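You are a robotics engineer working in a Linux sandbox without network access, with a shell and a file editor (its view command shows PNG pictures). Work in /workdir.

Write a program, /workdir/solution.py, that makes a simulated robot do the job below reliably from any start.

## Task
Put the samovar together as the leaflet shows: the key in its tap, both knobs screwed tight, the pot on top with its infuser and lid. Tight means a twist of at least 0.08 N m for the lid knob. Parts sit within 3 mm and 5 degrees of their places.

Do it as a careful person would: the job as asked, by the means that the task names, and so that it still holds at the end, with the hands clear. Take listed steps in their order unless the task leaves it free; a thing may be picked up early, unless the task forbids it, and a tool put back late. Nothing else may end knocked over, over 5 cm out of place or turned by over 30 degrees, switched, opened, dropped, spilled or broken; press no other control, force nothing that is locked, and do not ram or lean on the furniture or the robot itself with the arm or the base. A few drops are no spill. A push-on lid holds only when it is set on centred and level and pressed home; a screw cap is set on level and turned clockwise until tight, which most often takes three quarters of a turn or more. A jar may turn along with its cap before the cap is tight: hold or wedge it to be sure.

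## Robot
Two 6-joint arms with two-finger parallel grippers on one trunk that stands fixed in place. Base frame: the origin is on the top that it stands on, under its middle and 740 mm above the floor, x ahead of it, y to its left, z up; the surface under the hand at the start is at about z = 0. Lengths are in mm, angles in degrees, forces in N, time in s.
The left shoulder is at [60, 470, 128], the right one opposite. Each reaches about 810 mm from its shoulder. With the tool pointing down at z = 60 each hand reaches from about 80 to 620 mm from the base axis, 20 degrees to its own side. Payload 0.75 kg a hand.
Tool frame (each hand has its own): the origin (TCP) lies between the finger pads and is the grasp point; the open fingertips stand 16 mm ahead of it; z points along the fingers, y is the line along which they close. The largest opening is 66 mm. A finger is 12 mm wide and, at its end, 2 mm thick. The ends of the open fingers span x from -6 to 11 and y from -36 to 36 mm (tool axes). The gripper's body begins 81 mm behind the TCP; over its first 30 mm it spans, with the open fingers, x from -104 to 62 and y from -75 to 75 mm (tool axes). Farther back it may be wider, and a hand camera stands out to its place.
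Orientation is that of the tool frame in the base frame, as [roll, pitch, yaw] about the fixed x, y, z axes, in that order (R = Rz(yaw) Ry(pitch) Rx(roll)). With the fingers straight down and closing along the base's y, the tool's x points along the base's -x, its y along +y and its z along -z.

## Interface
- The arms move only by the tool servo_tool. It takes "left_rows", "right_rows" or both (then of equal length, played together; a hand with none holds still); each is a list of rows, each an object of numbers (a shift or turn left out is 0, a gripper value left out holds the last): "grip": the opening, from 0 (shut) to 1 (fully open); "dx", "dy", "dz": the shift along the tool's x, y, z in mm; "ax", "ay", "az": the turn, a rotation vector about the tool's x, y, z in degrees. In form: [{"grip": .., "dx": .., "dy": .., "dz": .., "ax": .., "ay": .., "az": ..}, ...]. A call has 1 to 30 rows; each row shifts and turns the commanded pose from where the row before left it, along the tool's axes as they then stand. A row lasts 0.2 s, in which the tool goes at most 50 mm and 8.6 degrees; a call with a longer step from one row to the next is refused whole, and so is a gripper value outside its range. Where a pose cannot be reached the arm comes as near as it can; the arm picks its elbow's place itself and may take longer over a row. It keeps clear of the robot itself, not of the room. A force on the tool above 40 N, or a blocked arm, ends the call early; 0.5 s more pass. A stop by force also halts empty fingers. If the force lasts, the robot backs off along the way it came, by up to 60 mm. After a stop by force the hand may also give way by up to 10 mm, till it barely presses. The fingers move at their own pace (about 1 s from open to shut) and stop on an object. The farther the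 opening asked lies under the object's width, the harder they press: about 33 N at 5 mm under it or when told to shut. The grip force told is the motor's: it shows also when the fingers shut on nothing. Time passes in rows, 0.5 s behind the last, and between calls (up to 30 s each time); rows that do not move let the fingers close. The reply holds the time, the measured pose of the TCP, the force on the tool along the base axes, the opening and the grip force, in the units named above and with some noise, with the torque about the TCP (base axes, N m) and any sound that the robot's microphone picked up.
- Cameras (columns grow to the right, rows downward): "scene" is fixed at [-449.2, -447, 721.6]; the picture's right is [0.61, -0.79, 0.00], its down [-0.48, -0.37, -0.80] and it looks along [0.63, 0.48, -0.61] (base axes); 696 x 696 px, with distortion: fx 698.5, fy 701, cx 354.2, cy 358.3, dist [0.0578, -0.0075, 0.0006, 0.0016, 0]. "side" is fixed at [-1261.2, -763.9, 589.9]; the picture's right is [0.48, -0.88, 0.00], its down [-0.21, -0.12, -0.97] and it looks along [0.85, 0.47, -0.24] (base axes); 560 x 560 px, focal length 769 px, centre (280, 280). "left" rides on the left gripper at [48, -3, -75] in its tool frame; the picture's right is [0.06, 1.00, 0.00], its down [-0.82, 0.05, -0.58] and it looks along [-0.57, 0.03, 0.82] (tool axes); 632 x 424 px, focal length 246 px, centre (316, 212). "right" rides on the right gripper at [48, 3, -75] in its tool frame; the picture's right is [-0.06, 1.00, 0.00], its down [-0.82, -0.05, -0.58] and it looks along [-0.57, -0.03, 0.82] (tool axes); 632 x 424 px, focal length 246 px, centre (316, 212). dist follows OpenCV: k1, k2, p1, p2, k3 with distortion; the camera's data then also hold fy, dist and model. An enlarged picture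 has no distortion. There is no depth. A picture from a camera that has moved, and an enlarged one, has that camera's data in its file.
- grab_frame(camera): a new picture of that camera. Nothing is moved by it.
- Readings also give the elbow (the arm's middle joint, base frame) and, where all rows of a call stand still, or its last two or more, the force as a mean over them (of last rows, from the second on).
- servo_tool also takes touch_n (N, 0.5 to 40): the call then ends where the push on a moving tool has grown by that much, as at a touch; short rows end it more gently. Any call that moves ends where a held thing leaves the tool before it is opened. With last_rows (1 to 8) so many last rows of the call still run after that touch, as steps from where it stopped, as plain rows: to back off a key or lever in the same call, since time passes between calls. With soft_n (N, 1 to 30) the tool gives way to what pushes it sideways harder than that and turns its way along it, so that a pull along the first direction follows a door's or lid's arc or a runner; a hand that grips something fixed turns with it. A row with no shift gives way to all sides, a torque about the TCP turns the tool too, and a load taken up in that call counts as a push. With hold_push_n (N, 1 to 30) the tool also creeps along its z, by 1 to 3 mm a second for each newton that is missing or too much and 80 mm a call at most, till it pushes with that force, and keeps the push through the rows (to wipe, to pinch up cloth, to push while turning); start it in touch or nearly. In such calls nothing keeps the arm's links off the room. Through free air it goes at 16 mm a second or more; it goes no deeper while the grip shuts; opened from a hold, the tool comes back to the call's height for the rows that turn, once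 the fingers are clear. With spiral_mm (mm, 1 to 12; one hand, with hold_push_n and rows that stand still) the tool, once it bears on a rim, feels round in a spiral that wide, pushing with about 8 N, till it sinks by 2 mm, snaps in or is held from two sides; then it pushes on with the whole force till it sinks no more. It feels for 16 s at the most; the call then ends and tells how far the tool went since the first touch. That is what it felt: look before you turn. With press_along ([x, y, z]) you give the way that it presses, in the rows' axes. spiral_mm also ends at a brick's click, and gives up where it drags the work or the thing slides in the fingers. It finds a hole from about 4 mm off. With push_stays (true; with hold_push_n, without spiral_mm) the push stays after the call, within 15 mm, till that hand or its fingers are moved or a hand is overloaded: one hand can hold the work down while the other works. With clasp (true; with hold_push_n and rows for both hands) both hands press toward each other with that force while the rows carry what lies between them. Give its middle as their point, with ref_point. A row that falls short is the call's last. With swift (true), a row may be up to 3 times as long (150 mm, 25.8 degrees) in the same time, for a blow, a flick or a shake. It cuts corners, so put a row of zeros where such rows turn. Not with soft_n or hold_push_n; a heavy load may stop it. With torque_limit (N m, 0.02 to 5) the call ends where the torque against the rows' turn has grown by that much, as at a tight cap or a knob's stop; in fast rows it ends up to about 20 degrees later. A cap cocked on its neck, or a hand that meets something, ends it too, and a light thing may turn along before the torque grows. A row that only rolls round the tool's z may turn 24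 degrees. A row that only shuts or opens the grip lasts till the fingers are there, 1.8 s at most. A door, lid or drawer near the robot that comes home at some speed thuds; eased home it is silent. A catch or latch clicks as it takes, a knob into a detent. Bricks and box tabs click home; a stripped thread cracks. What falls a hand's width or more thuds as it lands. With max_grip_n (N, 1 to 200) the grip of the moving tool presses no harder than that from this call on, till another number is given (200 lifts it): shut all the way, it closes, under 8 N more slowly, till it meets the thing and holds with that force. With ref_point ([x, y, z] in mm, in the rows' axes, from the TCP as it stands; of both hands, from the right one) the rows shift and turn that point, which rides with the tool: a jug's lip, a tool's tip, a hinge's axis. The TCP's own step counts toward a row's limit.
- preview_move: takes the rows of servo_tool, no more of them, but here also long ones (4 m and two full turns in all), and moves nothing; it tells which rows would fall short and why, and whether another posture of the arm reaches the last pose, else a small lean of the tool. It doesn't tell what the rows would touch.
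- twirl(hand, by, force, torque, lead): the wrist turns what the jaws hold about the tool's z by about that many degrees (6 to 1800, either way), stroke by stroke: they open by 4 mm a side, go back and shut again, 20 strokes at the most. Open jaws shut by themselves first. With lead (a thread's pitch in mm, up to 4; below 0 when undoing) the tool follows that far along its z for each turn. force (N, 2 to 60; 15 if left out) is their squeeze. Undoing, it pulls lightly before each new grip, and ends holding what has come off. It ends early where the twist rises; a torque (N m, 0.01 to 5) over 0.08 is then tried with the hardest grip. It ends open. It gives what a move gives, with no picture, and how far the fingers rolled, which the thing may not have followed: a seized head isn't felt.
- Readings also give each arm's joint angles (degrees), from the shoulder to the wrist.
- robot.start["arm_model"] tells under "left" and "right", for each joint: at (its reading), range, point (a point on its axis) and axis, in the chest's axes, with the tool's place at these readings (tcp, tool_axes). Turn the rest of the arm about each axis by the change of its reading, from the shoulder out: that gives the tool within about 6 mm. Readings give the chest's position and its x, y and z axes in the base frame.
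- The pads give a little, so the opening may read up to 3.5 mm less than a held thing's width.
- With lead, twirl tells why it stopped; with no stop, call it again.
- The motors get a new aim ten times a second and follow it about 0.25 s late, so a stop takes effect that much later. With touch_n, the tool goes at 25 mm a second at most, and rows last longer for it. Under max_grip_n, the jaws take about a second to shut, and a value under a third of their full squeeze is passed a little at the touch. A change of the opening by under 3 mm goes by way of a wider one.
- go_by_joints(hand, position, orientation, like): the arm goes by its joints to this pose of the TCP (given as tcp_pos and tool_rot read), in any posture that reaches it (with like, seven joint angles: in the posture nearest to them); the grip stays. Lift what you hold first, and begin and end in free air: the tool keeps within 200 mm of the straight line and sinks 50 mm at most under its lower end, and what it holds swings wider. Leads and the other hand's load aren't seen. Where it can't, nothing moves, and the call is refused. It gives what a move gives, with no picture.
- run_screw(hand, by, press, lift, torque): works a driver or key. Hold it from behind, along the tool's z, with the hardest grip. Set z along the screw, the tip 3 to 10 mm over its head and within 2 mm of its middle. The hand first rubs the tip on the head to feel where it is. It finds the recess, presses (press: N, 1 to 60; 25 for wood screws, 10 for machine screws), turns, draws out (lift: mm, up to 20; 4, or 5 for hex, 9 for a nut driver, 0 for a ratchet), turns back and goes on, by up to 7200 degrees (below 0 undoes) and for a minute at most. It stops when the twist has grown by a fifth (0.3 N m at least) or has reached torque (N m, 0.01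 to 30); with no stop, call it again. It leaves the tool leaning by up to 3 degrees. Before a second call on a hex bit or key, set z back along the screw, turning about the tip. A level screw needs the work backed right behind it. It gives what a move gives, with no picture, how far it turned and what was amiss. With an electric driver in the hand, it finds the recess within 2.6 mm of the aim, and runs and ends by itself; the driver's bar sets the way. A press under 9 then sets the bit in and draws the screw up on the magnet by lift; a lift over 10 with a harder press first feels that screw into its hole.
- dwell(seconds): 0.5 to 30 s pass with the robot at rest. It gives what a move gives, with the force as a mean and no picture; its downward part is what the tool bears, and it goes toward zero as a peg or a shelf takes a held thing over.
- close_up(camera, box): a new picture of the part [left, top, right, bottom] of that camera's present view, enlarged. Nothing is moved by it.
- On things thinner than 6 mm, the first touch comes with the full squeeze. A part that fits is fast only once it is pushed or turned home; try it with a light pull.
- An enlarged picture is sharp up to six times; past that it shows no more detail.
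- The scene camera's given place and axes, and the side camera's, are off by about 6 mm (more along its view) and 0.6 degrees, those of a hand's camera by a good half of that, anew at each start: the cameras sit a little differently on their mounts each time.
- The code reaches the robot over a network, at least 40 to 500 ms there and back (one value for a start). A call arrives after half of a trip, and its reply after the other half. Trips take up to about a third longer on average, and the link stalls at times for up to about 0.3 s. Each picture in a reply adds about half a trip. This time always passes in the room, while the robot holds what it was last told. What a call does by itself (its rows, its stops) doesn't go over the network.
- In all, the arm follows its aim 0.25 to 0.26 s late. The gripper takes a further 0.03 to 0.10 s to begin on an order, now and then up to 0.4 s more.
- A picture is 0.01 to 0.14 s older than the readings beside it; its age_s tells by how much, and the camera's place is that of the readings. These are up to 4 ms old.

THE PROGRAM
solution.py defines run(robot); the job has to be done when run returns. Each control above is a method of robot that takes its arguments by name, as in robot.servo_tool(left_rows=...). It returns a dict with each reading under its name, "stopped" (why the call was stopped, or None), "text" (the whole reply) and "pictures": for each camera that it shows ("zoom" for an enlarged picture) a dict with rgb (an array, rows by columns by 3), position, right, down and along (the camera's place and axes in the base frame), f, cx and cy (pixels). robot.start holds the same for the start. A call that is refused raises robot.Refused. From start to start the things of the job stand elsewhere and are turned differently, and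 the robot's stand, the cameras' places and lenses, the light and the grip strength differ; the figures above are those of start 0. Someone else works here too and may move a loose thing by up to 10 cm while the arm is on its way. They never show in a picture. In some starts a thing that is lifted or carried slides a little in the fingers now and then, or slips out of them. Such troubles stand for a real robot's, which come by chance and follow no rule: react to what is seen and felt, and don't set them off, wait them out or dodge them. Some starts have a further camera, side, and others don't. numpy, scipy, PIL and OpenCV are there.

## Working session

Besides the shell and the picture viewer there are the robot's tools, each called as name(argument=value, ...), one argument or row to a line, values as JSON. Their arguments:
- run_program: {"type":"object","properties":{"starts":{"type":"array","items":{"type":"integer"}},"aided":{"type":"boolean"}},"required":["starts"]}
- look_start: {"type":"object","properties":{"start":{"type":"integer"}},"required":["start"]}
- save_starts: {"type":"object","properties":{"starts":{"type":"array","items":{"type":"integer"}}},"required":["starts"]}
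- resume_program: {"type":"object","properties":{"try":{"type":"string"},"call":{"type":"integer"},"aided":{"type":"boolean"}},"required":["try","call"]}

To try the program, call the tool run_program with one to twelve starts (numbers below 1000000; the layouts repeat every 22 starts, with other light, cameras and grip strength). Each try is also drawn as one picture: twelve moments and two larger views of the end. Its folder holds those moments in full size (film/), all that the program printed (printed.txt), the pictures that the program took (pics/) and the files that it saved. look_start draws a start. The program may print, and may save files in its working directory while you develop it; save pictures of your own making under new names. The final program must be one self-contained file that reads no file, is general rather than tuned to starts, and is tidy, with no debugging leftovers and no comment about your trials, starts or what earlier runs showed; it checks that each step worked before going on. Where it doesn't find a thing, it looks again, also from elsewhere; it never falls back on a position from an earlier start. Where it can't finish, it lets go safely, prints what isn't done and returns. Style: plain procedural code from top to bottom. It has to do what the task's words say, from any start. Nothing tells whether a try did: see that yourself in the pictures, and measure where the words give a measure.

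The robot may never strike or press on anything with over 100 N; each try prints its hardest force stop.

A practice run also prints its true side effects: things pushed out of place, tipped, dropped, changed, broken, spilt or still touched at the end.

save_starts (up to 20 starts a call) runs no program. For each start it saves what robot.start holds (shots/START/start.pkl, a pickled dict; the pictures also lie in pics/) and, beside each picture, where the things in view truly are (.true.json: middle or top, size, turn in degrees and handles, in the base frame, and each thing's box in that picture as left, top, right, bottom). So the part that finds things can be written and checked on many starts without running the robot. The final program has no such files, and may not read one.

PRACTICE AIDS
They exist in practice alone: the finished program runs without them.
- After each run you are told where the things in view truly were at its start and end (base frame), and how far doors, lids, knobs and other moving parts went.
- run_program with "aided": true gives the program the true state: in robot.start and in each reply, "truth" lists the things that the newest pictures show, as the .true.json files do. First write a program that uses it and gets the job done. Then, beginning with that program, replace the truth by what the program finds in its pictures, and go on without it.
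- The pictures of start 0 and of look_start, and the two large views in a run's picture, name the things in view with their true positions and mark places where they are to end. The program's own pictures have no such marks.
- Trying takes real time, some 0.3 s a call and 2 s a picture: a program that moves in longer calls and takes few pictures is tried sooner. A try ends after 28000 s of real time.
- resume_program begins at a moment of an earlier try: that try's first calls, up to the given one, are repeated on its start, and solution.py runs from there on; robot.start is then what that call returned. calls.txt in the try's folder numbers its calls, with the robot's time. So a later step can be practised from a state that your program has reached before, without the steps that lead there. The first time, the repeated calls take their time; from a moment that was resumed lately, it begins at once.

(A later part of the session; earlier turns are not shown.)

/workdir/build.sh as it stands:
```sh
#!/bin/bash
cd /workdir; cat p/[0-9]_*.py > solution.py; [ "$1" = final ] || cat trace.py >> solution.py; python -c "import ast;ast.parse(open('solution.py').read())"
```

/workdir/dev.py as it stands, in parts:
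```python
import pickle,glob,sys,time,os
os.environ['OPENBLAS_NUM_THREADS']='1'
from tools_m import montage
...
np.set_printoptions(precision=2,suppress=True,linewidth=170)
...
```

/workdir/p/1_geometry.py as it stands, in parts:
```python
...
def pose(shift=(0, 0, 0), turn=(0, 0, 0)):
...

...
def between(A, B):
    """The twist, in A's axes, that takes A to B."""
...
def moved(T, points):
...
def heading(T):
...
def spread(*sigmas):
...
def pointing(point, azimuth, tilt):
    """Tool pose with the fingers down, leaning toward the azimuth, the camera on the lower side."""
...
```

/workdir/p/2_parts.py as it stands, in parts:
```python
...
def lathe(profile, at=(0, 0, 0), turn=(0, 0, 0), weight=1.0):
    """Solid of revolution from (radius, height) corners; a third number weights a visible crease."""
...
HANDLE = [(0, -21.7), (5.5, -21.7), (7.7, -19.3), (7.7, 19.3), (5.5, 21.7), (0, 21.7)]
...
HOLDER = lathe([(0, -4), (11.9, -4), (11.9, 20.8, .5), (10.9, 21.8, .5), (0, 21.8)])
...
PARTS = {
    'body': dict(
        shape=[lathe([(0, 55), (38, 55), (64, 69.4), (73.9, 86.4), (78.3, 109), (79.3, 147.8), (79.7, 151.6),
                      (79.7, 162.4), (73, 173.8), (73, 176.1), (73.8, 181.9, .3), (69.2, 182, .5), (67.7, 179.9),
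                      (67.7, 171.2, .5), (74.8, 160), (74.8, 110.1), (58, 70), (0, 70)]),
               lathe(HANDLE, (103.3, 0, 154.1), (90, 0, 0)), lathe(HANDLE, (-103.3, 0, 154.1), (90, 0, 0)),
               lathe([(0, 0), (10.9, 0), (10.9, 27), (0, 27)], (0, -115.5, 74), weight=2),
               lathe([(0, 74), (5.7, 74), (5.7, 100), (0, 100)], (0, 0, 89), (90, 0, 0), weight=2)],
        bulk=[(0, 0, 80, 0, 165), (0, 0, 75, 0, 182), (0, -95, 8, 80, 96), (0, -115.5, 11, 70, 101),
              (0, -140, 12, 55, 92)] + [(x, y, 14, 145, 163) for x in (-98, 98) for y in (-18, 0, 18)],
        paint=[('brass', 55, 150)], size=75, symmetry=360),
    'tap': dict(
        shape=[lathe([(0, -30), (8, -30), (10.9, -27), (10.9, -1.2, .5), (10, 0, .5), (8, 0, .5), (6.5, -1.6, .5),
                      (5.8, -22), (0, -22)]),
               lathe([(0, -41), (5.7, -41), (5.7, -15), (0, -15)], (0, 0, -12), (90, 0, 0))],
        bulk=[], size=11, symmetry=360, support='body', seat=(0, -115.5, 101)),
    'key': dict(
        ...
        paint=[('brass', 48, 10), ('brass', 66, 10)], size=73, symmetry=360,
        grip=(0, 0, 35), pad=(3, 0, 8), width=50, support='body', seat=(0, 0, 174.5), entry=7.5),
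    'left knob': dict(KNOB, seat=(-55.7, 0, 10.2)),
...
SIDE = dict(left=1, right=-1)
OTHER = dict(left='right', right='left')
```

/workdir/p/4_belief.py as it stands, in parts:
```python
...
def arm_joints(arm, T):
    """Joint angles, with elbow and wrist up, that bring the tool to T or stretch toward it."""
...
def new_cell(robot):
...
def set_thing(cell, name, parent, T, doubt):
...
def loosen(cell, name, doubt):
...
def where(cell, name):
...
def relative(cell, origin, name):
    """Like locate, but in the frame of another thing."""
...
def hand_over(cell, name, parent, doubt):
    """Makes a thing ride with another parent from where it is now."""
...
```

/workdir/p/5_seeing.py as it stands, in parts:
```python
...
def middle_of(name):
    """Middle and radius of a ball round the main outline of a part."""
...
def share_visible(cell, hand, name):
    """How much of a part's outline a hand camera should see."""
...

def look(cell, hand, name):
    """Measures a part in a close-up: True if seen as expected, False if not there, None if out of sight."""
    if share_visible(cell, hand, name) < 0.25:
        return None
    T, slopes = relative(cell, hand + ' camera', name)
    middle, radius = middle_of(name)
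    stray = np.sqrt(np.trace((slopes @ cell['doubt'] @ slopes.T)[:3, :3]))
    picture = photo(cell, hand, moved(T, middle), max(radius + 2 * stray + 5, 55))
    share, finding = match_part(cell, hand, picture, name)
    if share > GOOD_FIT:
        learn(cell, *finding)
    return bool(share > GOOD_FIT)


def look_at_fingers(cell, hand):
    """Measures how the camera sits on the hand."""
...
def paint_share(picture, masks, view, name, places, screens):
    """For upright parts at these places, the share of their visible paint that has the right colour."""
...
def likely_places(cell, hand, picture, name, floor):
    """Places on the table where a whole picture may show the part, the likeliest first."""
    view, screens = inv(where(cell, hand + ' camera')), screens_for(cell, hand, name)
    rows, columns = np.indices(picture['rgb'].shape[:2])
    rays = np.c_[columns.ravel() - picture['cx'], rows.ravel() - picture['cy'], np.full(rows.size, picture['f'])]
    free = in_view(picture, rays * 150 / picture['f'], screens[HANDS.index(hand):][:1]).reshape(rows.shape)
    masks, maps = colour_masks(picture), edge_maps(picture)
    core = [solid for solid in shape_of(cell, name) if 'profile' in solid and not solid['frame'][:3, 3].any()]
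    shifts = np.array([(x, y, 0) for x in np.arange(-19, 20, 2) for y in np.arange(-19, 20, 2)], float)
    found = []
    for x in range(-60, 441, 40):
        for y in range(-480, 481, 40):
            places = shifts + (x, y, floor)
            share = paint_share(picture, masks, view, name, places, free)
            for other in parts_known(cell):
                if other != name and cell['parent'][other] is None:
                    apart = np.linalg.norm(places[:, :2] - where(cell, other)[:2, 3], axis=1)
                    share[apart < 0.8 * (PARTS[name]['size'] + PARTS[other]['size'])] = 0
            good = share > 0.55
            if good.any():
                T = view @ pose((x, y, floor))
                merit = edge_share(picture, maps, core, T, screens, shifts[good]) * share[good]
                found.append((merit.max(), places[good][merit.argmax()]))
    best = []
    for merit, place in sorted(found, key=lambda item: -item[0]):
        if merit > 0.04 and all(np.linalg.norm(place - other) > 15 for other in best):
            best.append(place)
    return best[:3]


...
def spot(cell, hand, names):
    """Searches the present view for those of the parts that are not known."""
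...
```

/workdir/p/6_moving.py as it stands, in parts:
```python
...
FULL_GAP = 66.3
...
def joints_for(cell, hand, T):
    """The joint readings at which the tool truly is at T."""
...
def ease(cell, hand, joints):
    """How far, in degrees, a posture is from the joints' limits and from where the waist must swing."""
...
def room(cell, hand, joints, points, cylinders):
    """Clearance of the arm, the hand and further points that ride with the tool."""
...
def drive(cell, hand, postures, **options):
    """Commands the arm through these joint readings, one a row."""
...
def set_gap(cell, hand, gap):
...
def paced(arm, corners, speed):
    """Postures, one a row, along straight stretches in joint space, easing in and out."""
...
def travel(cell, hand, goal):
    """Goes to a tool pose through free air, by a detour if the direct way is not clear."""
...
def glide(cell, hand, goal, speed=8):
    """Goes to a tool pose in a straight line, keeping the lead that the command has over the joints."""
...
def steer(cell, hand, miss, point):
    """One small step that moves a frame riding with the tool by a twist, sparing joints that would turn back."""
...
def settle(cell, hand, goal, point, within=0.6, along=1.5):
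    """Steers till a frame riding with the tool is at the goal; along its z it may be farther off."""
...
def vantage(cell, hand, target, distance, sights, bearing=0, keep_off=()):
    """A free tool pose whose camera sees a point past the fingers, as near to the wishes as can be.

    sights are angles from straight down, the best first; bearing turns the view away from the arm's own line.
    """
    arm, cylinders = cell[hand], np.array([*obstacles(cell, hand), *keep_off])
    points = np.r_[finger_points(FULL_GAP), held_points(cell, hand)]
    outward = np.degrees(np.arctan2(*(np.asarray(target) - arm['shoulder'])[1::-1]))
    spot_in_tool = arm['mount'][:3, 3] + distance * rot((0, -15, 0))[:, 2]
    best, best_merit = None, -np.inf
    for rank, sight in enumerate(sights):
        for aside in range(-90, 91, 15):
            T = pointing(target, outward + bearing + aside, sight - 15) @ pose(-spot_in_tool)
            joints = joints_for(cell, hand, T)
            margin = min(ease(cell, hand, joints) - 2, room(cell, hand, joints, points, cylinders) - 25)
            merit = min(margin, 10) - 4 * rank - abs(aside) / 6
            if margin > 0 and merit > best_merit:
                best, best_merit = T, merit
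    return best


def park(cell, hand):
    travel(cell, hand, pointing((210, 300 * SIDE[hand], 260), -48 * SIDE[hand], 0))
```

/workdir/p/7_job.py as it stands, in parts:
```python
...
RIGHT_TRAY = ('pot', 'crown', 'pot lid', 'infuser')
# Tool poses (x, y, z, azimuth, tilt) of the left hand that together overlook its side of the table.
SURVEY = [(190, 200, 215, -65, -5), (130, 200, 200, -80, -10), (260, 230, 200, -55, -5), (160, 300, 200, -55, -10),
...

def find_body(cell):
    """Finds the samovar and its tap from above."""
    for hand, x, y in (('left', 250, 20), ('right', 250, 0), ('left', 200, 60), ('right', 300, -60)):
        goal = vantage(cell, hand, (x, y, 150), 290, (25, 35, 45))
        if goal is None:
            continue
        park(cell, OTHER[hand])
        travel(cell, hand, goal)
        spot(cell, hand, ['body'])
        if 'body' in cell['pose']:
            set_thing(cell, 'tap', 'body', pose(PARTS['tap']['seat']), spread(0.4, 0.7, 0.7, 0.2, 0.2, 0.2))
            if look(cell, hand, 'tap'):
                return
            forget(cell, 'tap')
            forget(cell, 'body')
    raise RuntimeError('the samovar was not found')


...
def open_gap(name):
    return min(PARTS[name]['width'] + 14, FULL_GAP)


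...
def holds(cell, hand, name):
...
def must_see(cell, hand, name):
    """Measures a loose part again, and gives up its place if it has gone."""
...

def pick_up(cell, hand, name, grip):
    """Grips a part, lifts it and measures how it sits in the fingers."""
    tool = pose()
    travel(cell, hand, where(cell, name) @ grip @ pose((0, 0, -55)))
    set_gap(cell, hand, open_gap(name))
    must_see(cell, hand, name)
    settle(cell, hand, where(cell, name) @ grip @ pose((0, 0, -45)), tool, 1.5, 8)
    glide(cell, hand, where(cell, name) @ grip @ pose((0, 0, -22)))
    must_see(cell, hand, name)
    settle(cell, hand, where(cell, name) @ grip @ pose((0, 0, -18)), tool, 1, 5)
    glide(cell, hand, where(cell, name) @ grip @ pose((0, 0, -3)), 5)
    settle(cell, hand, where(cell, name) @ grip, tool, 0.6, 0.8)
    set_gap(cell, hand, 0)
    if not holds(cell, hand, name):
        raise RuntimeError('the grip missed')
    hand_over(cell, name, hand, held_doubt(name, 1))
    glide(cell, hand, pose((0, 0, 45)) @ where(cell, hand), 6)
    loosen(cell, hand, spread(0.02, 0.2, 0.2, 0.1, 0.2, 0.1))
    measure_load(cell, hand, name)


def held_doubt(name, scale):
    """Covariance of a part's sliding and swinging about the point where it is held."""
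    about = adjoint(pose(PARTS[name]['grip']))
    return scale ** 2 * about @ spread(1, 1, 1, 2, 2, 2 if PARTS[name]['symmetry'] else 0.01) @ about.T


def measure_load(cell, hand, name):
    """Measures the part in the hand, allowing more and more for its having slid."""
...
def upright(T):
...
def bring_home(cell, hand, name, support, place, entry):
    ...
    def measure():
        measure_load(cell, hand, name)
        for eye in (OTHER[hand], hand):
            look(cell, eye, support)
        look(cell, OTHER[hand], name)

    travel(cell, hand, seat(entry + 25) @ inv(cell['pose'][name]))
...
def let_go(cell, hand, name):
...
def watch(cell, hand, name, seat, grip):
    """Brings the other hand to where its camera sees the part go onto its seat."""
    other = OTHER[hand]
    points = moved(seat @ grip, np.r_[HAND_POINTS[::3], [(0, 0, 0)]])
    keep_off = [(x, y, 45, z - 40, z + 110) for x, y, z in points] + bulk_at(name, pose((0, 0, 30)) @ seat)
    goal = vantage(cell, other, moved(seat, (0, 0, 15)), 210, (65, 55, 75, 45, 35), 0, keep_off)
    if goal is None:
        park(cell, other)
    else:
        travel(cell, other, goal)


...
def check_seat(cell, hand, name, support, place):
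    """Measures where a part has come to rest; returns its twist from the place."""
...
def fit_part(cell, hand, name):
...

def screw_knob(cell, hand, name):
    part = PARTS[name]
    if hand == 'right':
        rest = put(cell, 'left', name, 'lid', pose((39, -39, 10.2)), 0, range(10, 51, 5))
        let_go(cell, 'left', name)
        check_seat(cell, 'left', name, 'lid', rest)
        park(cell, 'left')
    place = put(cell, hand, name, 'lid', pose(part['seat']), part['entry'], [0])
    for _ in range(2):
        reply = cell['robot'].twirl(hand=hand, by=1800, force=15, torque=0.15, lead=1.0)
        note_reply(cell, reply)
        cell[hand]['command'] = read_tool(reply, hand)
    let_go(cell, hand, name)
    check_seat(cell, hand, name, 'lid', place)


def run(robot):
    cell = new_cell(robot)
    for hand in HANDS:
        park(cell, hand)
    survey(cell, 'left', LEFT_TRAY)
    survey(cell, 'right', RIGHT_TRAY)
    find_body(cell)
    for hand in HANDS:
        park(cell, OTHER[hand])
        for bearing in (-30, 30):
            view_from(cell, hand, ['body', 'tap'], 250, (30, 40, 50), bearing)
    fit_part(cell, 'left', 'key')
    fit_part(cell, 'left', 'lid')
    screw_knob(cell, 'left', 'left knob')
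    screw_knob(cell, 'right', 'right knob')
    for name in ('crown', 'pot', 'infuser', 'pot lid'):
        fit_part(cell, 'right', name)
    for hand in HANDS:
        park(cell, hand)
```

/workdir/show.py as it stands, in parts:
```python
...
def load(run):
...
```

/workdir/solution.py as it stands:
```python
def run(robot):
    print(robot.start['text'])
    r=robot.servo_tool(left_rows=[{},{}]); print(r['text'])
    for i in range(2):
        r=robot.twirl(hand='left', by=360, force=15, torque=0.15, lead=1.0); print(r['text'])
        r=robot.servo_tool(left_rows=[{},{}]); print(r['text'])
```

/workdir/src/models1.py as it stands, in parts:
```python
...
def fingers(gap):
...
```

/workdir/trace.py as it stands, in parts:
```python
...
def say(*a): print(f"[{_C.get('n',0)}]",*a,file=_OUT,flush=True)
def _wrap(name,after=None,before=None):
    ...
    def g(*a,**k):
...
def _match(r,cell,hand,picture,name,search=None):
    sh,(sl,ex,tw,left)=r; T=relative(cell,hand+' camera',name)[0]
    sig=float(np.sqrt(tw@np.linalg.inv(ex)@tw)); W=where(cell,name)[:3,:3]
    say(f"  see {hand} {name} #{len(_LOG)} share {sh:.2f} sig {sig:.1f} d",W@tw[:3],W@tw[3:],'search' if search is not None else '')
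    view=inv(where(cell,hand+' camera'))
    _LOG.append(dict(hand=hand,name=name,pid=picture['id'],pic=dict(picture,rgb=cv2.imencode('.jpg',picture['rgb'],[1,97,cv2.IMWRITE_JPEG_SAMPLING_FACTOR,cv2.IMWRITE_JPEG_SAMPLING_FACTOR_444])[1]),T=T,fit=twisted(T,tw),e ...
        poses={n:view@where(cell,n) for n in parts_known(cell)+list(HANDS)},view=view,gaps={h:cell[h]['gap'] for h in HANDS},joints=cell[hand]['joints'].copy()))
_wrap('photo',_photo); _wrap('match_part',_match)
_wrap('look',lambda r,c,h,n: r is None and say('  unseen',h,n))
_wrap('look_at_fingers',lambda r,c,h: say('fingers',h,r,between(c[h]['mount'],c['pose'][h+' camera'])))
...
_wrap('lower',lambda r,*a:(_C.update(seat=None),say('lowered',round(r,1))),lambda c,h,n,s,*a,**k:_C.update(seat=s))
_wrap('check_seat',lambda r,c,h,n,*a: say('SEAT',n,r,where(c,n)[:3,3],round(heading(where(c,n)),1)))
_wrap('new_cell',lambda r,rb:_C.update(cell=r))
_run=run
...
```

View /workdir/v/a.png

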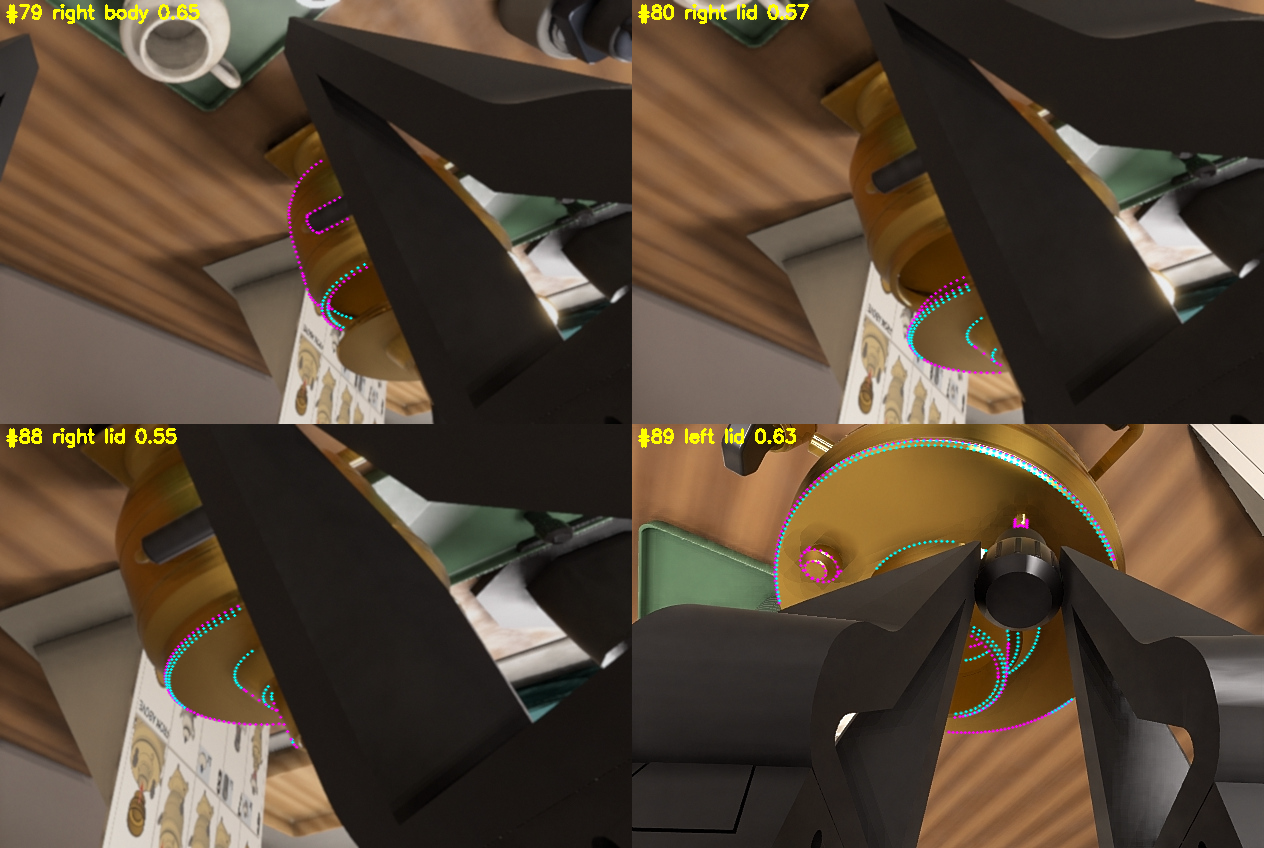

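```bash
cd /workdir && python - <<'EOF'
import json
t=json.load(open('shots/0/pics/000_scene.true.json')) if __import__('os').path.exists('shots/0/pics/000_scene.true.json') else None
import glob
print(glob.glob('shots/0/*')+glob.glob('shots/0/pics/*'))
t=json.load(open(glob.glob('shots/0/**/*scene*.true.json',recursive=True)[0]))
for x in (t if isinstance(t,list) else t['things']): print(x)
EOF
cat t17.py; grep -n "def refine" -A45 v2.py | head -90
```

```text
['shots/0/start.pkl', 'shots/0/pics', 'shots/0/pics/000_scene.png', 'shots/0/pics/000_left.json', 'shots/0/pics/000_left.png', 'shots/0/pics/000_side.true.json', 'shots/0/pics/000_scene.json', 'shots/0/pics/000_scene.true.json', 'shots/0/pics/000_right.true.json', 'shots/0/pics/000_right.png', 'shots/0/pics/000_left.true.json', 'shots/0/pics/000_side.json', 'shots/0/pics/000_right.json', 'shots/0/pics/000_side.png']
{'name': 'brass samovar', 'centre': [208.0, 15.0, 92.0], 'size': [223.0, 231.0, 183.0], 'yaw': -90.0, 'tilt': 0, 'foot_top_z': [0.0, 183.0], 'box': [326, 283, 468, 440]}
{'name': 'tap key', 'centre': [74.0, 215.0, 38.0], 'size': [34.0, 20.0, 59.0], 'yaw': -86.0, 'tilt': 0, 'foot_top_z': [8.0, 67.0], 'box': [209, 379, 230, 403]}
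{'name': 'samovar lid', 'centre': [220.0, 279.0, 26.0], 'size': [146.0, 146.0, 43.0], 'yaw': -86.0, 'tilt': 0, 'foot_top_z': [4.0, 47.0], 'box': [214, 324, 300, 375]}
{'name': 'samovar crown', 'centre': [93.0, -288.0, 24.0], 'size': [81.0, 81.0, 40.0], 'yaw': -86.0, 'tilt': 0, 'foot_top_z': [4.0, 44.0], 'box': [491, 521, 564, 590]}
{'name': 'flowered samovar pot', 'centre': [253.0, -244.0, 44.0], 'size': [154.0, 89.0, 80.0], 'yaw': -86.0, 'tilt': 0, 'foot_top_z': [4.0, 84.0], 'box': [499, 420, 613, 492]}
{'name': 'tea infuser', 'centre': [142.0, -191.0, 26.0], 'size': [54.0, 54.0, 44.0], 'yaw': -86.0, 'tilt': 0, 'foot_top_z': [4.0, 49.0], 'box': [456, 469, 499, 520]}
{'name': 'china pot lid', 'centre': [183.0, -315.0, 21.0], 'size': [55.0, 55.0, 33.0], 'yaw': -86.0, 'tilt': 0, 'foot_top_z': [4.0, 37.0], 'box': [554, 511, 600, 548]}
{'name': 'lid knob', 'centre': [82.0, 330.0, 18.0], 'size': [22.0, 22.0, 28.0], 'yaw': -86.0, 'tilt': 0, 'foot_top_z': [4.0, 32.0], 'box': [167, 365, 182, 384]}
{'name': 'lid knob', 'centre': [85.0, 275.0, 18.0], 'size': [22.0, 22.0, 28.0], 'yaw': -86.0, 'tilt': 0, 'foot_top_z': [4.0, 32.0], 'box': [192, 376, 207, 397]}
{'name': 'samovar leaflet', 'centre': [488.0, 320.0, 133.0], 'size': [420.0, 193.0, 265.0], 'yaw': -104.0, 'tilt': 0, 'foot_top_z': [0.0, 265.0], 'box': [238, 118, 432, 328]}
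{'name': 'green tray', 'centre': [170.0, 276.0, 15.0], 'size': [210.0, 290.0, 30.0], 'yaw': -86.0, 'tilt': 0, 'foot_top_z': [0.0, 30.0], 'box': [132, 307, 336, 440]}
{'name': 'green tray', 'centre': [171.0, -248.0, 7.0], 'size': [210.0, 290.0, 13.0], 'yaw': -86.0, 'tilt': 0, 'foot_top_z': [0.0, 13.0], 'box': [400, 420, 637, 638]}
exec(open('dev.py').read())
from types import SimpleNamespace as NS
for s in range(0,22,3):
    st=pickle.load(open(f'shots/{s}/start.pkl','rb')); cell=new_cell(NS(start=st))
    truth={}
    import json
    for f in glob.glob(f'shots/{s}/pics/*.true.json'):
        j=json.load(open(f)); j=j if isinstance(j,list) else j.get('things',j)
        for t in j: truth[(t['name'],tuple(t['centre']))]=t
    truth=list(truth.values())
    try:
      for n in TN: set_thing(cell,n,None,sorted(true_poses(truth,n),key=lambda T:T[1,3])[-1 if n=='left knob' else 0],np.zeros((6,6)))
    except IndexError: print(s,'missing'); continue
    set_thing(cell,'tap','body',pose(PARTS['tap']['seat']),np.zeros((6,6)))
    for h in HANDS: cell[h]['joints']=joints_for(cell,h,pointing((210, 300 * SIDE[h], 260), -48 * SIDE[h], 0))
    out=[]
    for h,n,sup,pl,en,ti in [('left','key',0,0,0,0),('left','lid',0,0,0,0),('left','left knob',0,0,0,[0]),('left','right knob','lid',(39,-39,10.2),0,range(10,51,5)),('right','right knob',0,0,0,[0])]+[('right',n,0,0,0,0) for n in ('crown','pot','infuser','pot lid')]:
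        P=PARTS[n]
        if not sup: sup,pl,en=P['support'],P['seat'],P['entry']
        seat=where(cell,sup)@pose(pl); t=time.time()
        try: G,turn=plan_grip(cell,h,n,seat,en,ti or range(0,51,5))
        except RuntimeError: print(s,n,'FAIL'); set_thing(cell,n,sup,pose(pl),np.zeros((6,6))); continue
        cy=obstacles(cell,h,[n]); qs=[joints_for(cell,h,T@G) for T in (where(cell,n),seat@pose(turn=(0,0,turn)))]
        rm=[round(room(cell,h,q,finger_points(open_gap(n)),cy)) for q in qs]
        if s in (0,9): print(s,h,n,'tilt',round(180-lean(G)),np.round(qs).astype(int).tolist(),rm,round(time.time()-t,1))
        out.append((round(180-lean(G)),rm)); set_thing(cell,n,sup,pose(pl,(0,0,turn)),np.zeros((6,6)))
    print(s,out)
48:def refine(model,views,iters=6,free_at=(),sig0=3,prior=.7,fixed=()):
49-    """views: dict(p,T,T0,cov,others). ties equal values within a lathe"""
50-    par=[]
51-    for j,s in enumerate(model):
52-        if 'prof' in s and j not in fixed:
53-            for ax in (0,1):
54-                for val in sorted(set(np.round(s['prof'][:,ax],4))):
55-                    if ax==0 and val==0: continue
56-                    par.append((j,ax,np.abs(s['prof'][:,ax]-val)<2e-4))
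57-    for j,ax in free_at: par.append((j,'at',ax))
58-    n=len(par); tot_=np.zeros(n)
59-    for it in range(iters):
60-        N=n+6*len(views); A=np.zeros((N,N)); b=np.zeros(N); A[:n,:n]=np.eye(n)/prior**2; b[:n]=-tot_/prior**2; sc=[]
61-        sig=max(.8,sig0*.75**it)
62-        for k,v in enumerate(views):
63-            p=v['p']; P,D,w,tag=outline(p,model,v['T'],v.get('others',()),gap=4)
64-            o=n+6*k; L=np.linalg.inv(v['cov']); X=inv(v['T0'])@v['T']; A[o:o+6,o:o+6]+=L; b[o:o+6]-=L@np.r_[X[:3,3],rotvec(X[:3,:3])]
65-            if len(P)<10: sc.append(0); continue
66-            u,nn,J=linearise(p,v['T'],P,D); at,h=peaks(ridge(p,u,nn,int(3*sig)+4))
67-            pr=h*np.exp(-.5*(at/sig)**2); tot=pr.sum(1)+.1; g=w*min(1,150/w.sum()); sc.append((w*pr.max(1)).sum()/w.sum())
68-            S=np.zeros((len(P),n)); i0=np.floor(tag[:,0]+1e-9).astype(int); f=tag[:,0]-i0
69-            for c,(j,ax,m) in enumerate(par):
70-                on=tag[:,2]==j; R=model[j]['frame'][:3,:3]
71-                if ax=='at': S[on,c]=J[on,m]; continue
72-                mm=np.r_[m,False].astype(float); amt=mm[i0[on]]*(1-f[on])+mm[i0[on]+1]*f[on]; th=tag[on,1]
73-                dv=np.c_[np.cos(th),np.sin(th),0*th] if ax==0 else np.tile([0,0,1.],(len(th),1))
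74-                S[on,c]=amt*((dv@R.T)*J[on,:3]).sum(1)
75-            JJ=np.c_[S,J]; idx=np.r_[np.arange(n),o+np.arange(6)]
76-            A[np.ix_(idx,idx)]+=(JJ.T*(g*pr.sum(1)/tot))@JJ/.25; b[idx]+=JJ.T@(g*(pr*at).sum(1)/tot)/.25
77-        d=np.linalg.solve(A,b); tot_+=d[:n]
78-        for c,(j,ax,m) in enumerate(par):
79-            if ax=='at': model[j]['frame'][m,3]+=d[c]
80-            else: model[j]['prof'][m,ax]+=d[c]
81-        for k,v in enumerate(views): v['T']=v['T']@twist(d[n+6*k:n+6*k+6])
82-    for v,s in zip(views,sc): v['s']=s
83-def show_model(m):
84-    for s in m:
85-        if 'prof' in s: print('  ',[(round(float(r),1),round(float(z),1))+((float(c),) if c else ()) for (r,z),c in zip(s['prof'],s['crease'])],s['frame'][:3,3].round(1))
86-def score(p,m,T,sig,others=()):
87-    P,D,w,_=outline(p,m,T,others,gap=4)
88-    if len(P)<5: return 0
89-    u,n,J=linearise(p,T,P,D); at,h=peaks(ridge(p,u,n,int(3*sig)+4))
90-    return (w*(h*np.exp(-.5*(at/sig)**2)).max(1)).sum()/w.sum()
91-def tune(x,build,views,steps=(1,.5,.25,.12),sigs=(3,2,1.2,1),refit=True,sweeps=2):
92-    x=np.array(x,float)
93-    for st,sig in zip(steps,sigs):
```

```bash
cd /workdir && python - <<'EOF'
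import re
def sub(f,a,b,n=1):
    s=open(f).read(); assert a in s,(f,a); open(f,'w').write(s.replace(a,b) if n==0 else s.replace(a,b,n))
f='p/2_parts.py'
s=open(f).read()
i=s.index("    'body': dict("); j=s.index("    'tap': dict(")
s=s[:i]+"""    'body': dict(
        shape=[lathe([(0, 56.3), (38, 56.3), (64, 70.7), (73.9, 87.7), (78.3, 110.3), (79.3, 149.1), (79.7, 152.9),
                      (79.7, 163.7), (73, 175.1), (73, 177.4), (73.8, 183.2, .3), (69.2, 183.3, .5), (67.7, 181.2),
                      (67.7, 172.5, .5), (74.8, 161.3), (74.8, 111.4), (58, 71.3), (0, 71.3)]),
               lathe(HANDLE, (103.3, 0, 155.4), (90, 0, 0)), lathe(HANDLE, (-103.3, 0, 155.4), (90, 0, 0)),
               lathe([(0, 0), (10.9, 0), (10.9, 27), (0, 27)], (0, -115.5, 75.3), weight=2),
               lathe([(0, 74), (5.7, 74), (5.7, 100), (0, 100)], (0, 0, 90.3), (90, 0, 0), weight=2)],
        bulk=[(0, 0, 80, 0, 166), (0, 0, 75, 0, 183), (0, -95, 8, 81, 97), (0, -115.5, 11, 70, 102),
              (0, -140, 12, 55, 93)] + [(x, y, 14, 146, 164) for x in (-98, 98) for y in (-18, 0, 18)],
        paint=[('brass', 55, 150)], size=75, symmetry=360),
    'holder': dict(shape=[HOLDER], bulk=[(0, 0, 12, -4, 22)], size=14),
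"""+s[j:]
s=s.replace("seat=(0, -115.5, 101))","seat=(0, -115.5, 102.3))").replace("seat=(0, 0, 174.5)","seat=(0, 0, 176)")
open(f,'w').write(s)

f='p/5_seeing.py'
sub(f,'''def look(cell, hand, name):
    """Measures a part in a close-up: True if seen as expected, False if not there, None if out of sight."""
    if share_visible(cell, hand, name) < 0.25:
        return None
    T, slopes = relative(cell, hand + ' camera', name)
''','''def look(cell, hand, name, enough=0.3):
    """Measures a part in a close-up: True if seen as expected, False if not there, None if out of sight."""
    T, slopes = relative(cell, hand + ' camera', name)
    if np.linalg.norm(moved(T, middle_of(name)[0])) > 330 or share_visible(cell, hand, name) < enough:
        return None
''')
sub(f,'''            places = shifts + (x, y, floor)
            share = paint_share(picture, masks, view, name, places, free)
''','''            places = shifts + (x, y, floor)
            if np.linalg.norm(moved(view, (x, y, floor))) > 250 + 3 * PARTS[name]['size']:
                continue
            share = paint_share(picture, masks, view, name, places, free)
            for foot in ((0, 0), cell[hand]['shoulder'][:2]):
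                share[np.linalg.norm(places[:, :2] - foot, axis=1) < 65] = 0
''')

f='p/6_moving.py'
s=open(f).read()
i=s.index("    spot_in_tool = "); j=s.index("def park(")
s=s[:i]+"""    best, best_merit = None, -np.inf
    for rank, sight in enumerate(sights):
        for aside in range(-90, 91, 15):
            for farther in (0, 30, 60):
                spot_in_tool = arm['mount'][:3, 3] + (distance + farther) * rot((0, -15, 0))[:, 2]
                T = pointing(target, outward + bearing + aside, sight - 15) @ pose(-spot_in_tool)
                joints = joints_for(cell, hand, T)
                margin = min(ease(cell, hand, joints) - 2, room(cell, hand, joints, points, cylinders) - 25)
                merit = min(margin, 10) - 4 * rank - abs(aside) / 6 - farther / 6
                if margin > 0 and merit > best_merit:
                    best, best_merit = T, merit
    return best


"""+s[j:]
open(f,'w').write(s)

f='p/7_job.py'
s=open(f).read()
i=s.index("# Tool poses (x, y, z"); j=s.index("def find_body(")
s=s[:i]+'''# Points on the left side of the table that are looked at in turn; those on the right mirror them.
SURVEY = [(170, 255), (75, 295), (70, 200), (250, 210), (190, 350), (140, 130), (300, 320), (300, 130), (0, 300)]


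def survey(cell, hand, names):
    """Looks at place after place till the parts are found."""
    for x, y in SURVEY:
        if all(name in cell['pose'] for name in names) and cell[hand].get('measured'):
            return
        goal = vantage(cell, hand, (x, y * SIDE[hand], 0), 250, (10, 0, 20, -10, 30))
        if goal is not None:
            travel(cell, hand, goal)
            cell[hand]['measured'] = cell[hand].get('measured') or look_at_fingers(cell, hand)
            spot(cell, hand, names)


'''+s[j:]
s=s.replace("return min(PARTS[name]['width'] + 14, FULL_GAP)","return min(PARTS[name]['width'] + (9 if 'knob' in name else 14), FULL_GAP)")
i=s.index("def pick_up("); j=s.index("def held_doubt(")
s=s[:i]+'''def take_hold(cell, hand, name, grip):
    """Closes in on a part, looking at it on the way, and shuts the fingers on it."""
    tool = pose()
    travel(cell, hand, where(cell, name) @ grip @ pose((0, 0, -55)))
    set_gap(cell, hand, open_gap(name))
    must_see(cell, hand, name)
    settle(cell, hand, where(cell, name) @ grip @ pose((0, 0, -45)), tool, 1.5, 8)
    glide(cell, hand, where(cell, name) @ grip @ pose((0, 0, -22)))
    must_see(cell, hand, name)
    settle(cell, hand, where(cell, name) @ grip @ pose((0, 0, -18)), tool, 1, 5)
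    glide(cell, hand, where(cell, name) @ grip @ pose((0, 0, -3)), 5)
    settle(cell, hand, where(cell, name) @ grip, tool, 0.6, 0.8)
    set_gap(cell, hand, 0)
    if not holds(cell, hand, name):
        raise RuntimeError('the grip missed')


def pick_up(cell, hand, name, grip):
    """Grips a part, lifts it and measures how it sits in the fingers."""
    take_hold(cell, hand, name, grip)
    if name == 'key' and cell['parent'][name] is None:
        set_thing(cell, 'holder', None, where(cell, name), np.zeros((6, 6)))
    hand_over(cell, name, hand, held_doubt(name, 1))
    glide(cell, hand, pose((0, 0, 45)) @ where(cell, hand), 6)
    loosen(cell, hand, spread(0.02, 0.2, 0.2, 0.1, 0.2, 0.1))
    measure_load(cell, hand, name)


'''+s[j:]
s=s.replace("""        for eye in (OTHER[hand], hand):
            look(cell, eye, support)
        look(cell, OTHER[hand], name)
""","""        look(cell, OTHER[hand], support, 0.45)
        look(cell, hand, support)
        look(cell, OTHER[hand], name, 0.45)
""")
s=s.replace("210, (65, 55, 75, 45, 35), 0, keep_off)","170 + PARTS[name]['size'], (65, 55, 75, 45, 35), 0, keep_off)")
i=s.index("def screw_knob("); j=s.index("def run(")
s=s[:i]+'''def screw_knob(cell, hand, name):
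    part, arm = PARTS[name], cell[hand]
    fit_part(cell, 'left', name)
    park(cell, OTHER[hand])
    knob = upright(where(cell, name))
    grips = [pointing(part['grip'], a, 0) @ pose(np.negative(part['pad'])) for a in range(0, 360, 5)]
    grip = min(grips, key=lambda G: abs(joints_for(cell, hand, knob @ G)[5] + 150))
    cell['pose'][name] = pose(cell['pose'][name][:3, 3], (0, 0, heading(cell['pose'][name])))
    take_hold(cell, hand, name, grip)
    robot = cell['robot']
    for stroke in range(5):
        steer(cell, hand, np.array([0, 0, 1.5, 0, 0, 0]), pose())
        tight = False
        for k in range(13):
            q = arm_joints(arm, arm['command'])
            drive(cell, hand, [q + np.eye(6)[5] * a for a in (8, 16, 24, 24, 24, 24)])
            r = cell['reply']
            say('roll', round(q[5] + 24, 1), 'lag', round(q[5] + 24 - arm['joints'][5], 2), r[hand + '_wrist_torque'], r[hand + '_mean force'], between(where(cell, name) , where(cell, hand))[:3], arm['gap'])
            if q[5] + 24 - arm['joints'][5] > 2 or abs(r[hand + '_wrist_torque'][2]) > 0.15:
                tight = True
                break
        set_gap(cell, hand, open_gap(name))
        if tight:
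            break
        q = arm_joints(arm, arm['command'])
        end = np.r_[q[:5], -150]
        drive(cell, hand, paced(arm, [q, end], 40) + [end] * 2)
        look(cell, hand, name)
        settle(cell, hand, where(cell, name) @ grip, pose(), 0.6, 0.8)
        set_gap(cell, hand, 0)
    let_go(cell, hand, name)
    check_seat(cell, hand, name, 'lid', pose(part['seat'], (0, 0, heading(cell['pose'][name]))))


'''+s[j:]
open(f,'w').write(s)

f='trace.py'
sub(f,"""            odd=[""","""            for t in r.get('truth') or []: _C.setdefault('truth',{})[t['name']+(str(t['centre'][1]>_C.get('ymid',0)) if t['name']=='lid knob' and t['centre'][2]>100 else '')]=t
            odd=[""")
sub(f,"""round(heading(where(c,n)),1)))
_wrap('new_cell'""","""round(heading(where(c,n)),1),'TRUTH',[(k,t['centre'],t['foot_top_z'],t['yaw'],t['tilt']) for k,t in _C.get('truth',{}).items() if t['centre'][2]>90 and 'leaflet' not in k]))
_wrap('new_cell'""")
sub(f,"parent=dict(cell['parent']),","parent=dict(cell['parent']),truth=dict(_C.get('truth',{})),")
EOF
./build.sh; cat > /tmp/t.py <<'EOF'
exec(open('/workdir/dev.py').read())
from types import SimpleNamespace as NS
st=pickle.load(open('/workdir/shots/0/start.pkl','rb')); cell=new_cell(NS(start=st))
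cell['right']['joints']=joints_for(cell,'right',pointing((210, -300, 260), 48, 0))
for x,y in SURVEY:
    t=time.time();g=vantage(cell,'left',(x,y,0),250,(10,0,20,-10,30)); print(x,y,None if g is None else (g[:3,3],joints_for(cell,'left',g)),round(time.time()-t,2))
EOF
python /tmp/t.py
```

```text
170 255 (array([171.51, 257.62, 168.18]), array([-62.34,  -6.7 , 109.12,   0.05,  82.58,   0.56])) 0.1
75 295 (array([ 77.39, 296.85, 168.18]), array([-84.34, -20.01, 119.25,   0.07,  85.76,   0.75])) 0.1
70 200 (array([ 72.47, 201.73, 168.18]), array([-87.37,  -1.23, 104.05,   0.04,  82.18,   0.5 ])) 0.1
250 210 (array([252.35, 211.9 , 168.18]), array([-54.81,   8.23,  93.99,   2.45,  82.16,  28.61])) 0.1
190 350 (array([190.52, 352.98, 168.18]), array([-41.96, -19.74, 119.08,   0.07,  85.67,   0.75])) 0.1
140 130 (array([127.65, 158.35, 165.34]), array([-78.66,   1.93, 101.42,   1.53,  71.87, -17.32])) 0.1
300 320 (array([299.95, 323.02, 168.18]), array([-31.52,   1.18, 101.64,   0.04,  82.18,   0.48])) 0.1
300 130 (array([312.54, 187.77, 157.47]), array([-41.51,  11.15,  93.84, -13.78,  67.58,  62.72])) 0.1
0 300 (array([  2.94, 300.7 , 168.18]), array([-108.7 ,  -19.03,  118.61,    0.06,   85.42,    0.73])) 0.11
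```

run_program(
  starts=[0],
  aided=true,
)

```text
start 0: the program ran to its end; ended at 69 s after 41 calls; force stops 0; side effects: none; picture: runs/014_start0/film.png
truly, at the start (base frame, mm): brass samovar middle [208.0, 15.0, 92.0], turned -90.0 degrees; tap key middle [74.0, 215.0, 38.0], turned -86.0 degrees; samovar lid middle [220.0, 279.0, 26.0], turned -86.0 degrees; samovar crown middle [93.0, -288.0, 24.0], turned -86.0 degrees; flowered samovar pot middle [253.0, -244.0, 44.0], turned -86.0 degrees; tea infuser middle [142.0, -191.0, 26.0], turned -86.0 degrees; china pot lid middle [183.0, -315.0, 21.0], turned -86.0 degrees; lid knob middle [82.0, 330.0, 18.0], turned -86.0 degrees; lid knob middle [85.0, 275.0, 18.0], turned -86.0 degrees; samovar leaflet middle [488.0, 320.0, 133.0], turned -104.0 degrees; green tray middle [170.0, 276.0, 15.0], turned -86.0 degrees; green tray middle [171.0, -248.0, 7.0], turned -86.0 degrees
truly, at the end (base frame, mm): brass samovar middle [208.0, 15.0, 92.0], turned -90.0 degrees; tap key middle [74.0, 215.0, 38.0], turned -86.0 degrees; samovar lid middle [220.0, 279.0, 26.0], turned -86.0 degrees; samovar crown middle [93.0, -288.0, 24.0], turned -86.0 degrees; flowered samovar pot middle [253.0, -244.0, 44.0], turned -86.0 degrees; tea infuser middle [142.0, -191.0, 26.0], turned -86.0 degrees; china pot lid middle [183.0, -315.0, 21.0], turned -86.0 degrees; lid knob middle [82.0, 330.0, 18.0], turned -86.0 degrees; lid knob middle [85.0, 275.0, 18.0], turned -86.0 degrees; green tray middle [170.0, 276.0, 15.0], turned -86.0 degrees; samovar leaflet middle [488.0, 320.0, 133.0], turned -104.0 degrees; green tray middle [171.0, -248.0, 7.0], turned -86.0 degrees
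tion.py", line 1359, in run
    try: _run(_Spy(robot))
         ~~~~^^^^^^^^^^^^^
  File "solution.py", line 1296, in run
    find_body(cell)
    ~~~~~~~~~^^^^^^
  File "solution.py", line 1050, in find_body
    raise RuntimeError('the samovar was not found')
RuntimeError: the samovar was not found
```

```bash
cd /workdir && grep -E "confirm|unseen|fingers" runs/014_start0/trace.txt | cut -c1-150; sed -i "s/    if np.linalg.norm(moved(T, middle_of(name)\[0\])) > 330 or share_visible(cell, hand, name) < enough:/    if share_visible(cell, hand, name) < enough:/" p/5_seeing.py && ./build.sh
```

```text
[4] fingers left True [ 1.3  2.  -8.4  0.2  0.4  0.1]
[6] confirm left lid True [215.  281.    4.2] (array([219.5, 280.9,   4.2]), np.float64(-83.3))
[7] confirm left key False [ 89.  271.    8.2] 
[8] confirm left key True [ 77.  211.    8.2] (array([ 77.2, 209.5,   8.2]), np.float64(96.8))
[9] confirm left left knob True [ 85.  271.    4.2] (array([ 85.5, 270.8,   4.2]), np.float64(0.0))
[10] confirm left right knob False [ 65.  183.    4.2] 
[13] confirm left right knob True [ 81.  329.    4.2] (array([ 80.4, 329.6,   4.2]), np.float64(0.0))
[15] fingers right True [ 0.5  0.3  3.8 -0.  -0.2  0.3]
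[17] confirm right pot True [ 265.  -251.     4.2] (array([ 254.1, -237.6,    4.2]), np.float64(-82.2))
[18] confirm right crown False [ 101.  -291.     4.2] 
[19] confirm right crown False [217.  -21.    4.2] 
[20] confirm right crown False [241.  -35.    4.2] 
[21] confirm right pot lid True [ 191.  -315.     4.2] (array([ 191.5, -312.2,    4.2]), np.float64(0.0))
[22] confirm right infuser True [ 141.  -193.     4.2] (array([ 141.8, -192.4,    4.1]), np.float64(-0.0))
[25] confirm right crown True [  99.  -287.     4.2] (array([  99.3, -286.7,    4.2]), np.float64(-0.0))
[29] confirm left body True [247.  17.   0.] (array([248.8,  16.5,   0. ]), np.float64(-88.2))
[29]   unseen left tap
[33] confirm right body True [241.  15.   0.] (array([242.1,  18.5,  -0. ]), np.float64(-87.9))
[33]   unseen right tap
[37] confirm left body True [249.  17.   0.] (array([249.2,  17.4,   0. ]), np.float64(-88.0))
[37]   unseen left tap
[41] confirm right body True [241.  13.   0.] (array([242.9,  22.9,   0. ]), np.float64(-89.1))
[41]   unseen right tap
```

run_program(
  starts=[0],
  aided=true,
)

```text
start 0: the program ran to its end; ended at 96 s after 60 calls; force stops 0; side effects: urn key is still touched; picture: runs/015_start0/film.png
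truly, at the start (base frame, mm): brass samovar middle [208.0, 15.0, 92.0], turned -90.0 degrees; tap key middle [74.0, 215.0, 38.0], turned -86.0 degrees; samovar lid middle [220.0, 279.0, 26.0], turned -86.0 degrees; samovar crown middle [93.0, -288.0, 24.0], turned -86.0 degrees; flowered samovar pot middle [253.0, -244.0, 44.0], turned -86.0 degrees; tea infuser middle [142.0, -191.0, 26.0], turned -86.0 degrees; china pot lid middle [183.0, -315.0, 21.0], turned -86.0 degrees; lid knob middle [82.0, 330.0, 18.0], turned -86.0 degrees; lid knob middle [85.0, 275.0, 18.0], turned -86.0 degrees; samovar leaflet middle [488.0, 320.0, 133.0], turned -104.0 degrees; green tray middle [170.0, 276.0, 15.0], turned -86.0 degrees; green tray middle [171.0, -248.0, 7.0], turned -86.0 degrees
truly, at the end (base frame, mm): brass samovar middle [208.0, 15.0, 92.0], turned -90.0 degrees; tap key middle [129.0, 16.0, 158.0], turned 90.0 degrees; samovar lid middle [220.0, 279.0, 26.0], turned -87.0 degrees; samovar crown middle [93.0, -288.0, 24.0], turned -86.0 degrees; flowered samovar pot middle [253.0, -244.0, 44.0], turned -86.0 degrees; tea infuser middle [142.0, -191.0, 26.0], turned -86.0 degrees; china pot lid middle [183.0, -315.0, 21.0], turned -86.0 degrees; lid knob middle [82.0, 331.0, 18.0], turned -87.0 degrees; lid knob middle [85.0, 276.0, 18.0], turned -87.0 degrees; green tray middle [171.0, -248.0, 7.0], turned -86.0 degrees; green tray middle [170.0, 276.0, 15.0], turned -87.0 degrees
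~^^
  File "solution.py", line 1186, in measure
    look(cell, OTHER[hand], support, 0.45)
    ~~~~^^^^^^^^^^^^^^^^^^^^^^^^^^^^^^^^^^
  File "solution.py", line 1321, in g
    if after: after(r,*a,**k)
              ~~~~~^^^^^^^^^^
TypeError: <lambda>() takes 4 positional arguments but 5 were given
```

```bash
cd /workdir && sed -i "s/_wrap('look',lambda r,c,h,n:/_wrap('look',lambda r,c,h,n,*a:/" trace.py && ./build.sh
```

```text
(no output)
```

run_program(
  starts=[0],
  aided=true,
)

```text
start 0: the program ran to its end; ended at 508 s after 329 calls; force stops 0; side effects: none; picture: runs/016_start0/film.png
truly, at the start (base frame, mm): brass samovar middle [208.0, 15.0, 92.0], turned -90.0 degrees; tap key middle [74.0, 215.0, 38.0], turned -86.0 degrees; samovar lid middle [220.0, 279.0, 26.0], turned -86.0 degrees; samovar crown middle [93.0, -288.0, 24.0], turned -86.0 degrees; flowered samovar pot middle [253.0, -244.0, 44.0], turned -86.0 degrees; tea infuser middle [142.0, -191.0, 26.0], turned -86.0 degrees; china pot lid middle [183.0, -315.0, 21.0], turned -86.0 degrees; lid knob middle [82.0, 330.0, 18.0], turned -86.0 degrees; lid knob middle [85.0, 275.0, 18.0], turned -86.0 degrees; samovar leaflet middle [488.0, 320.0, 133.0], turned -104.0 degrees; green tray middle [170.0, 276.0, 15.0], turned -86.0 degrees; green tray middle [171.0, -248.0, 7.0], turned -86.0 degrees
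truly, at the end (base frame, mm): brass samovar middle [208.0, 15.0, 92.0], turned -90.0 degrees; tap key middle [129.0, 15.0, 110.0], turned 91.0 degrees; samovar lid middle [244.0, 15.0, 198.0], turned -92.0 degrees; samovar crown middle [93.0, -288.0, 24.0], turned -86.0 degrees; flowered samovar pot middle [253.0, -244.0, 44.0], turned -86.0 degrees; tea infuser middle [142.0, -191.0, 26.0], turned -86.0 degrees; china pot lid middle [183.0, -315.0, 21.0], turned -86.0 degrees; lid knob middle [82.0, 332.0, 18.0], turned -87.0 degrees; lid knob middle [246.0, 71.0, 200.0], turned -52.0 degrees; green tray middle [170.0, 277.0, 15.0], turned -87.0 degrees; green tray middle [171.0, -248.0, 7.0], turned -86.0 degrees; samovar leaflet middle [488.0, 320.0, 133.0], turned -104.0 degrees; black trap seal middle [273.0, 250.0, -326.0], turned -90.0 degrees
de
    drive(cell, hand, [joints + lead for joints in path + path[-1:] * 2])
    ~~~~~^^^^^^^^^^^^^^^^^^^^^^^^^^^^^^^^^^^^^^^^^^^^^^^^^^^^^^^^^^^^^^^^
  File "solution.py", line 900, in drive
    raise RuntimeError(reply['stopped'] or 'a pose was out of reach')
RuntimeError: a pose was out of reach
```

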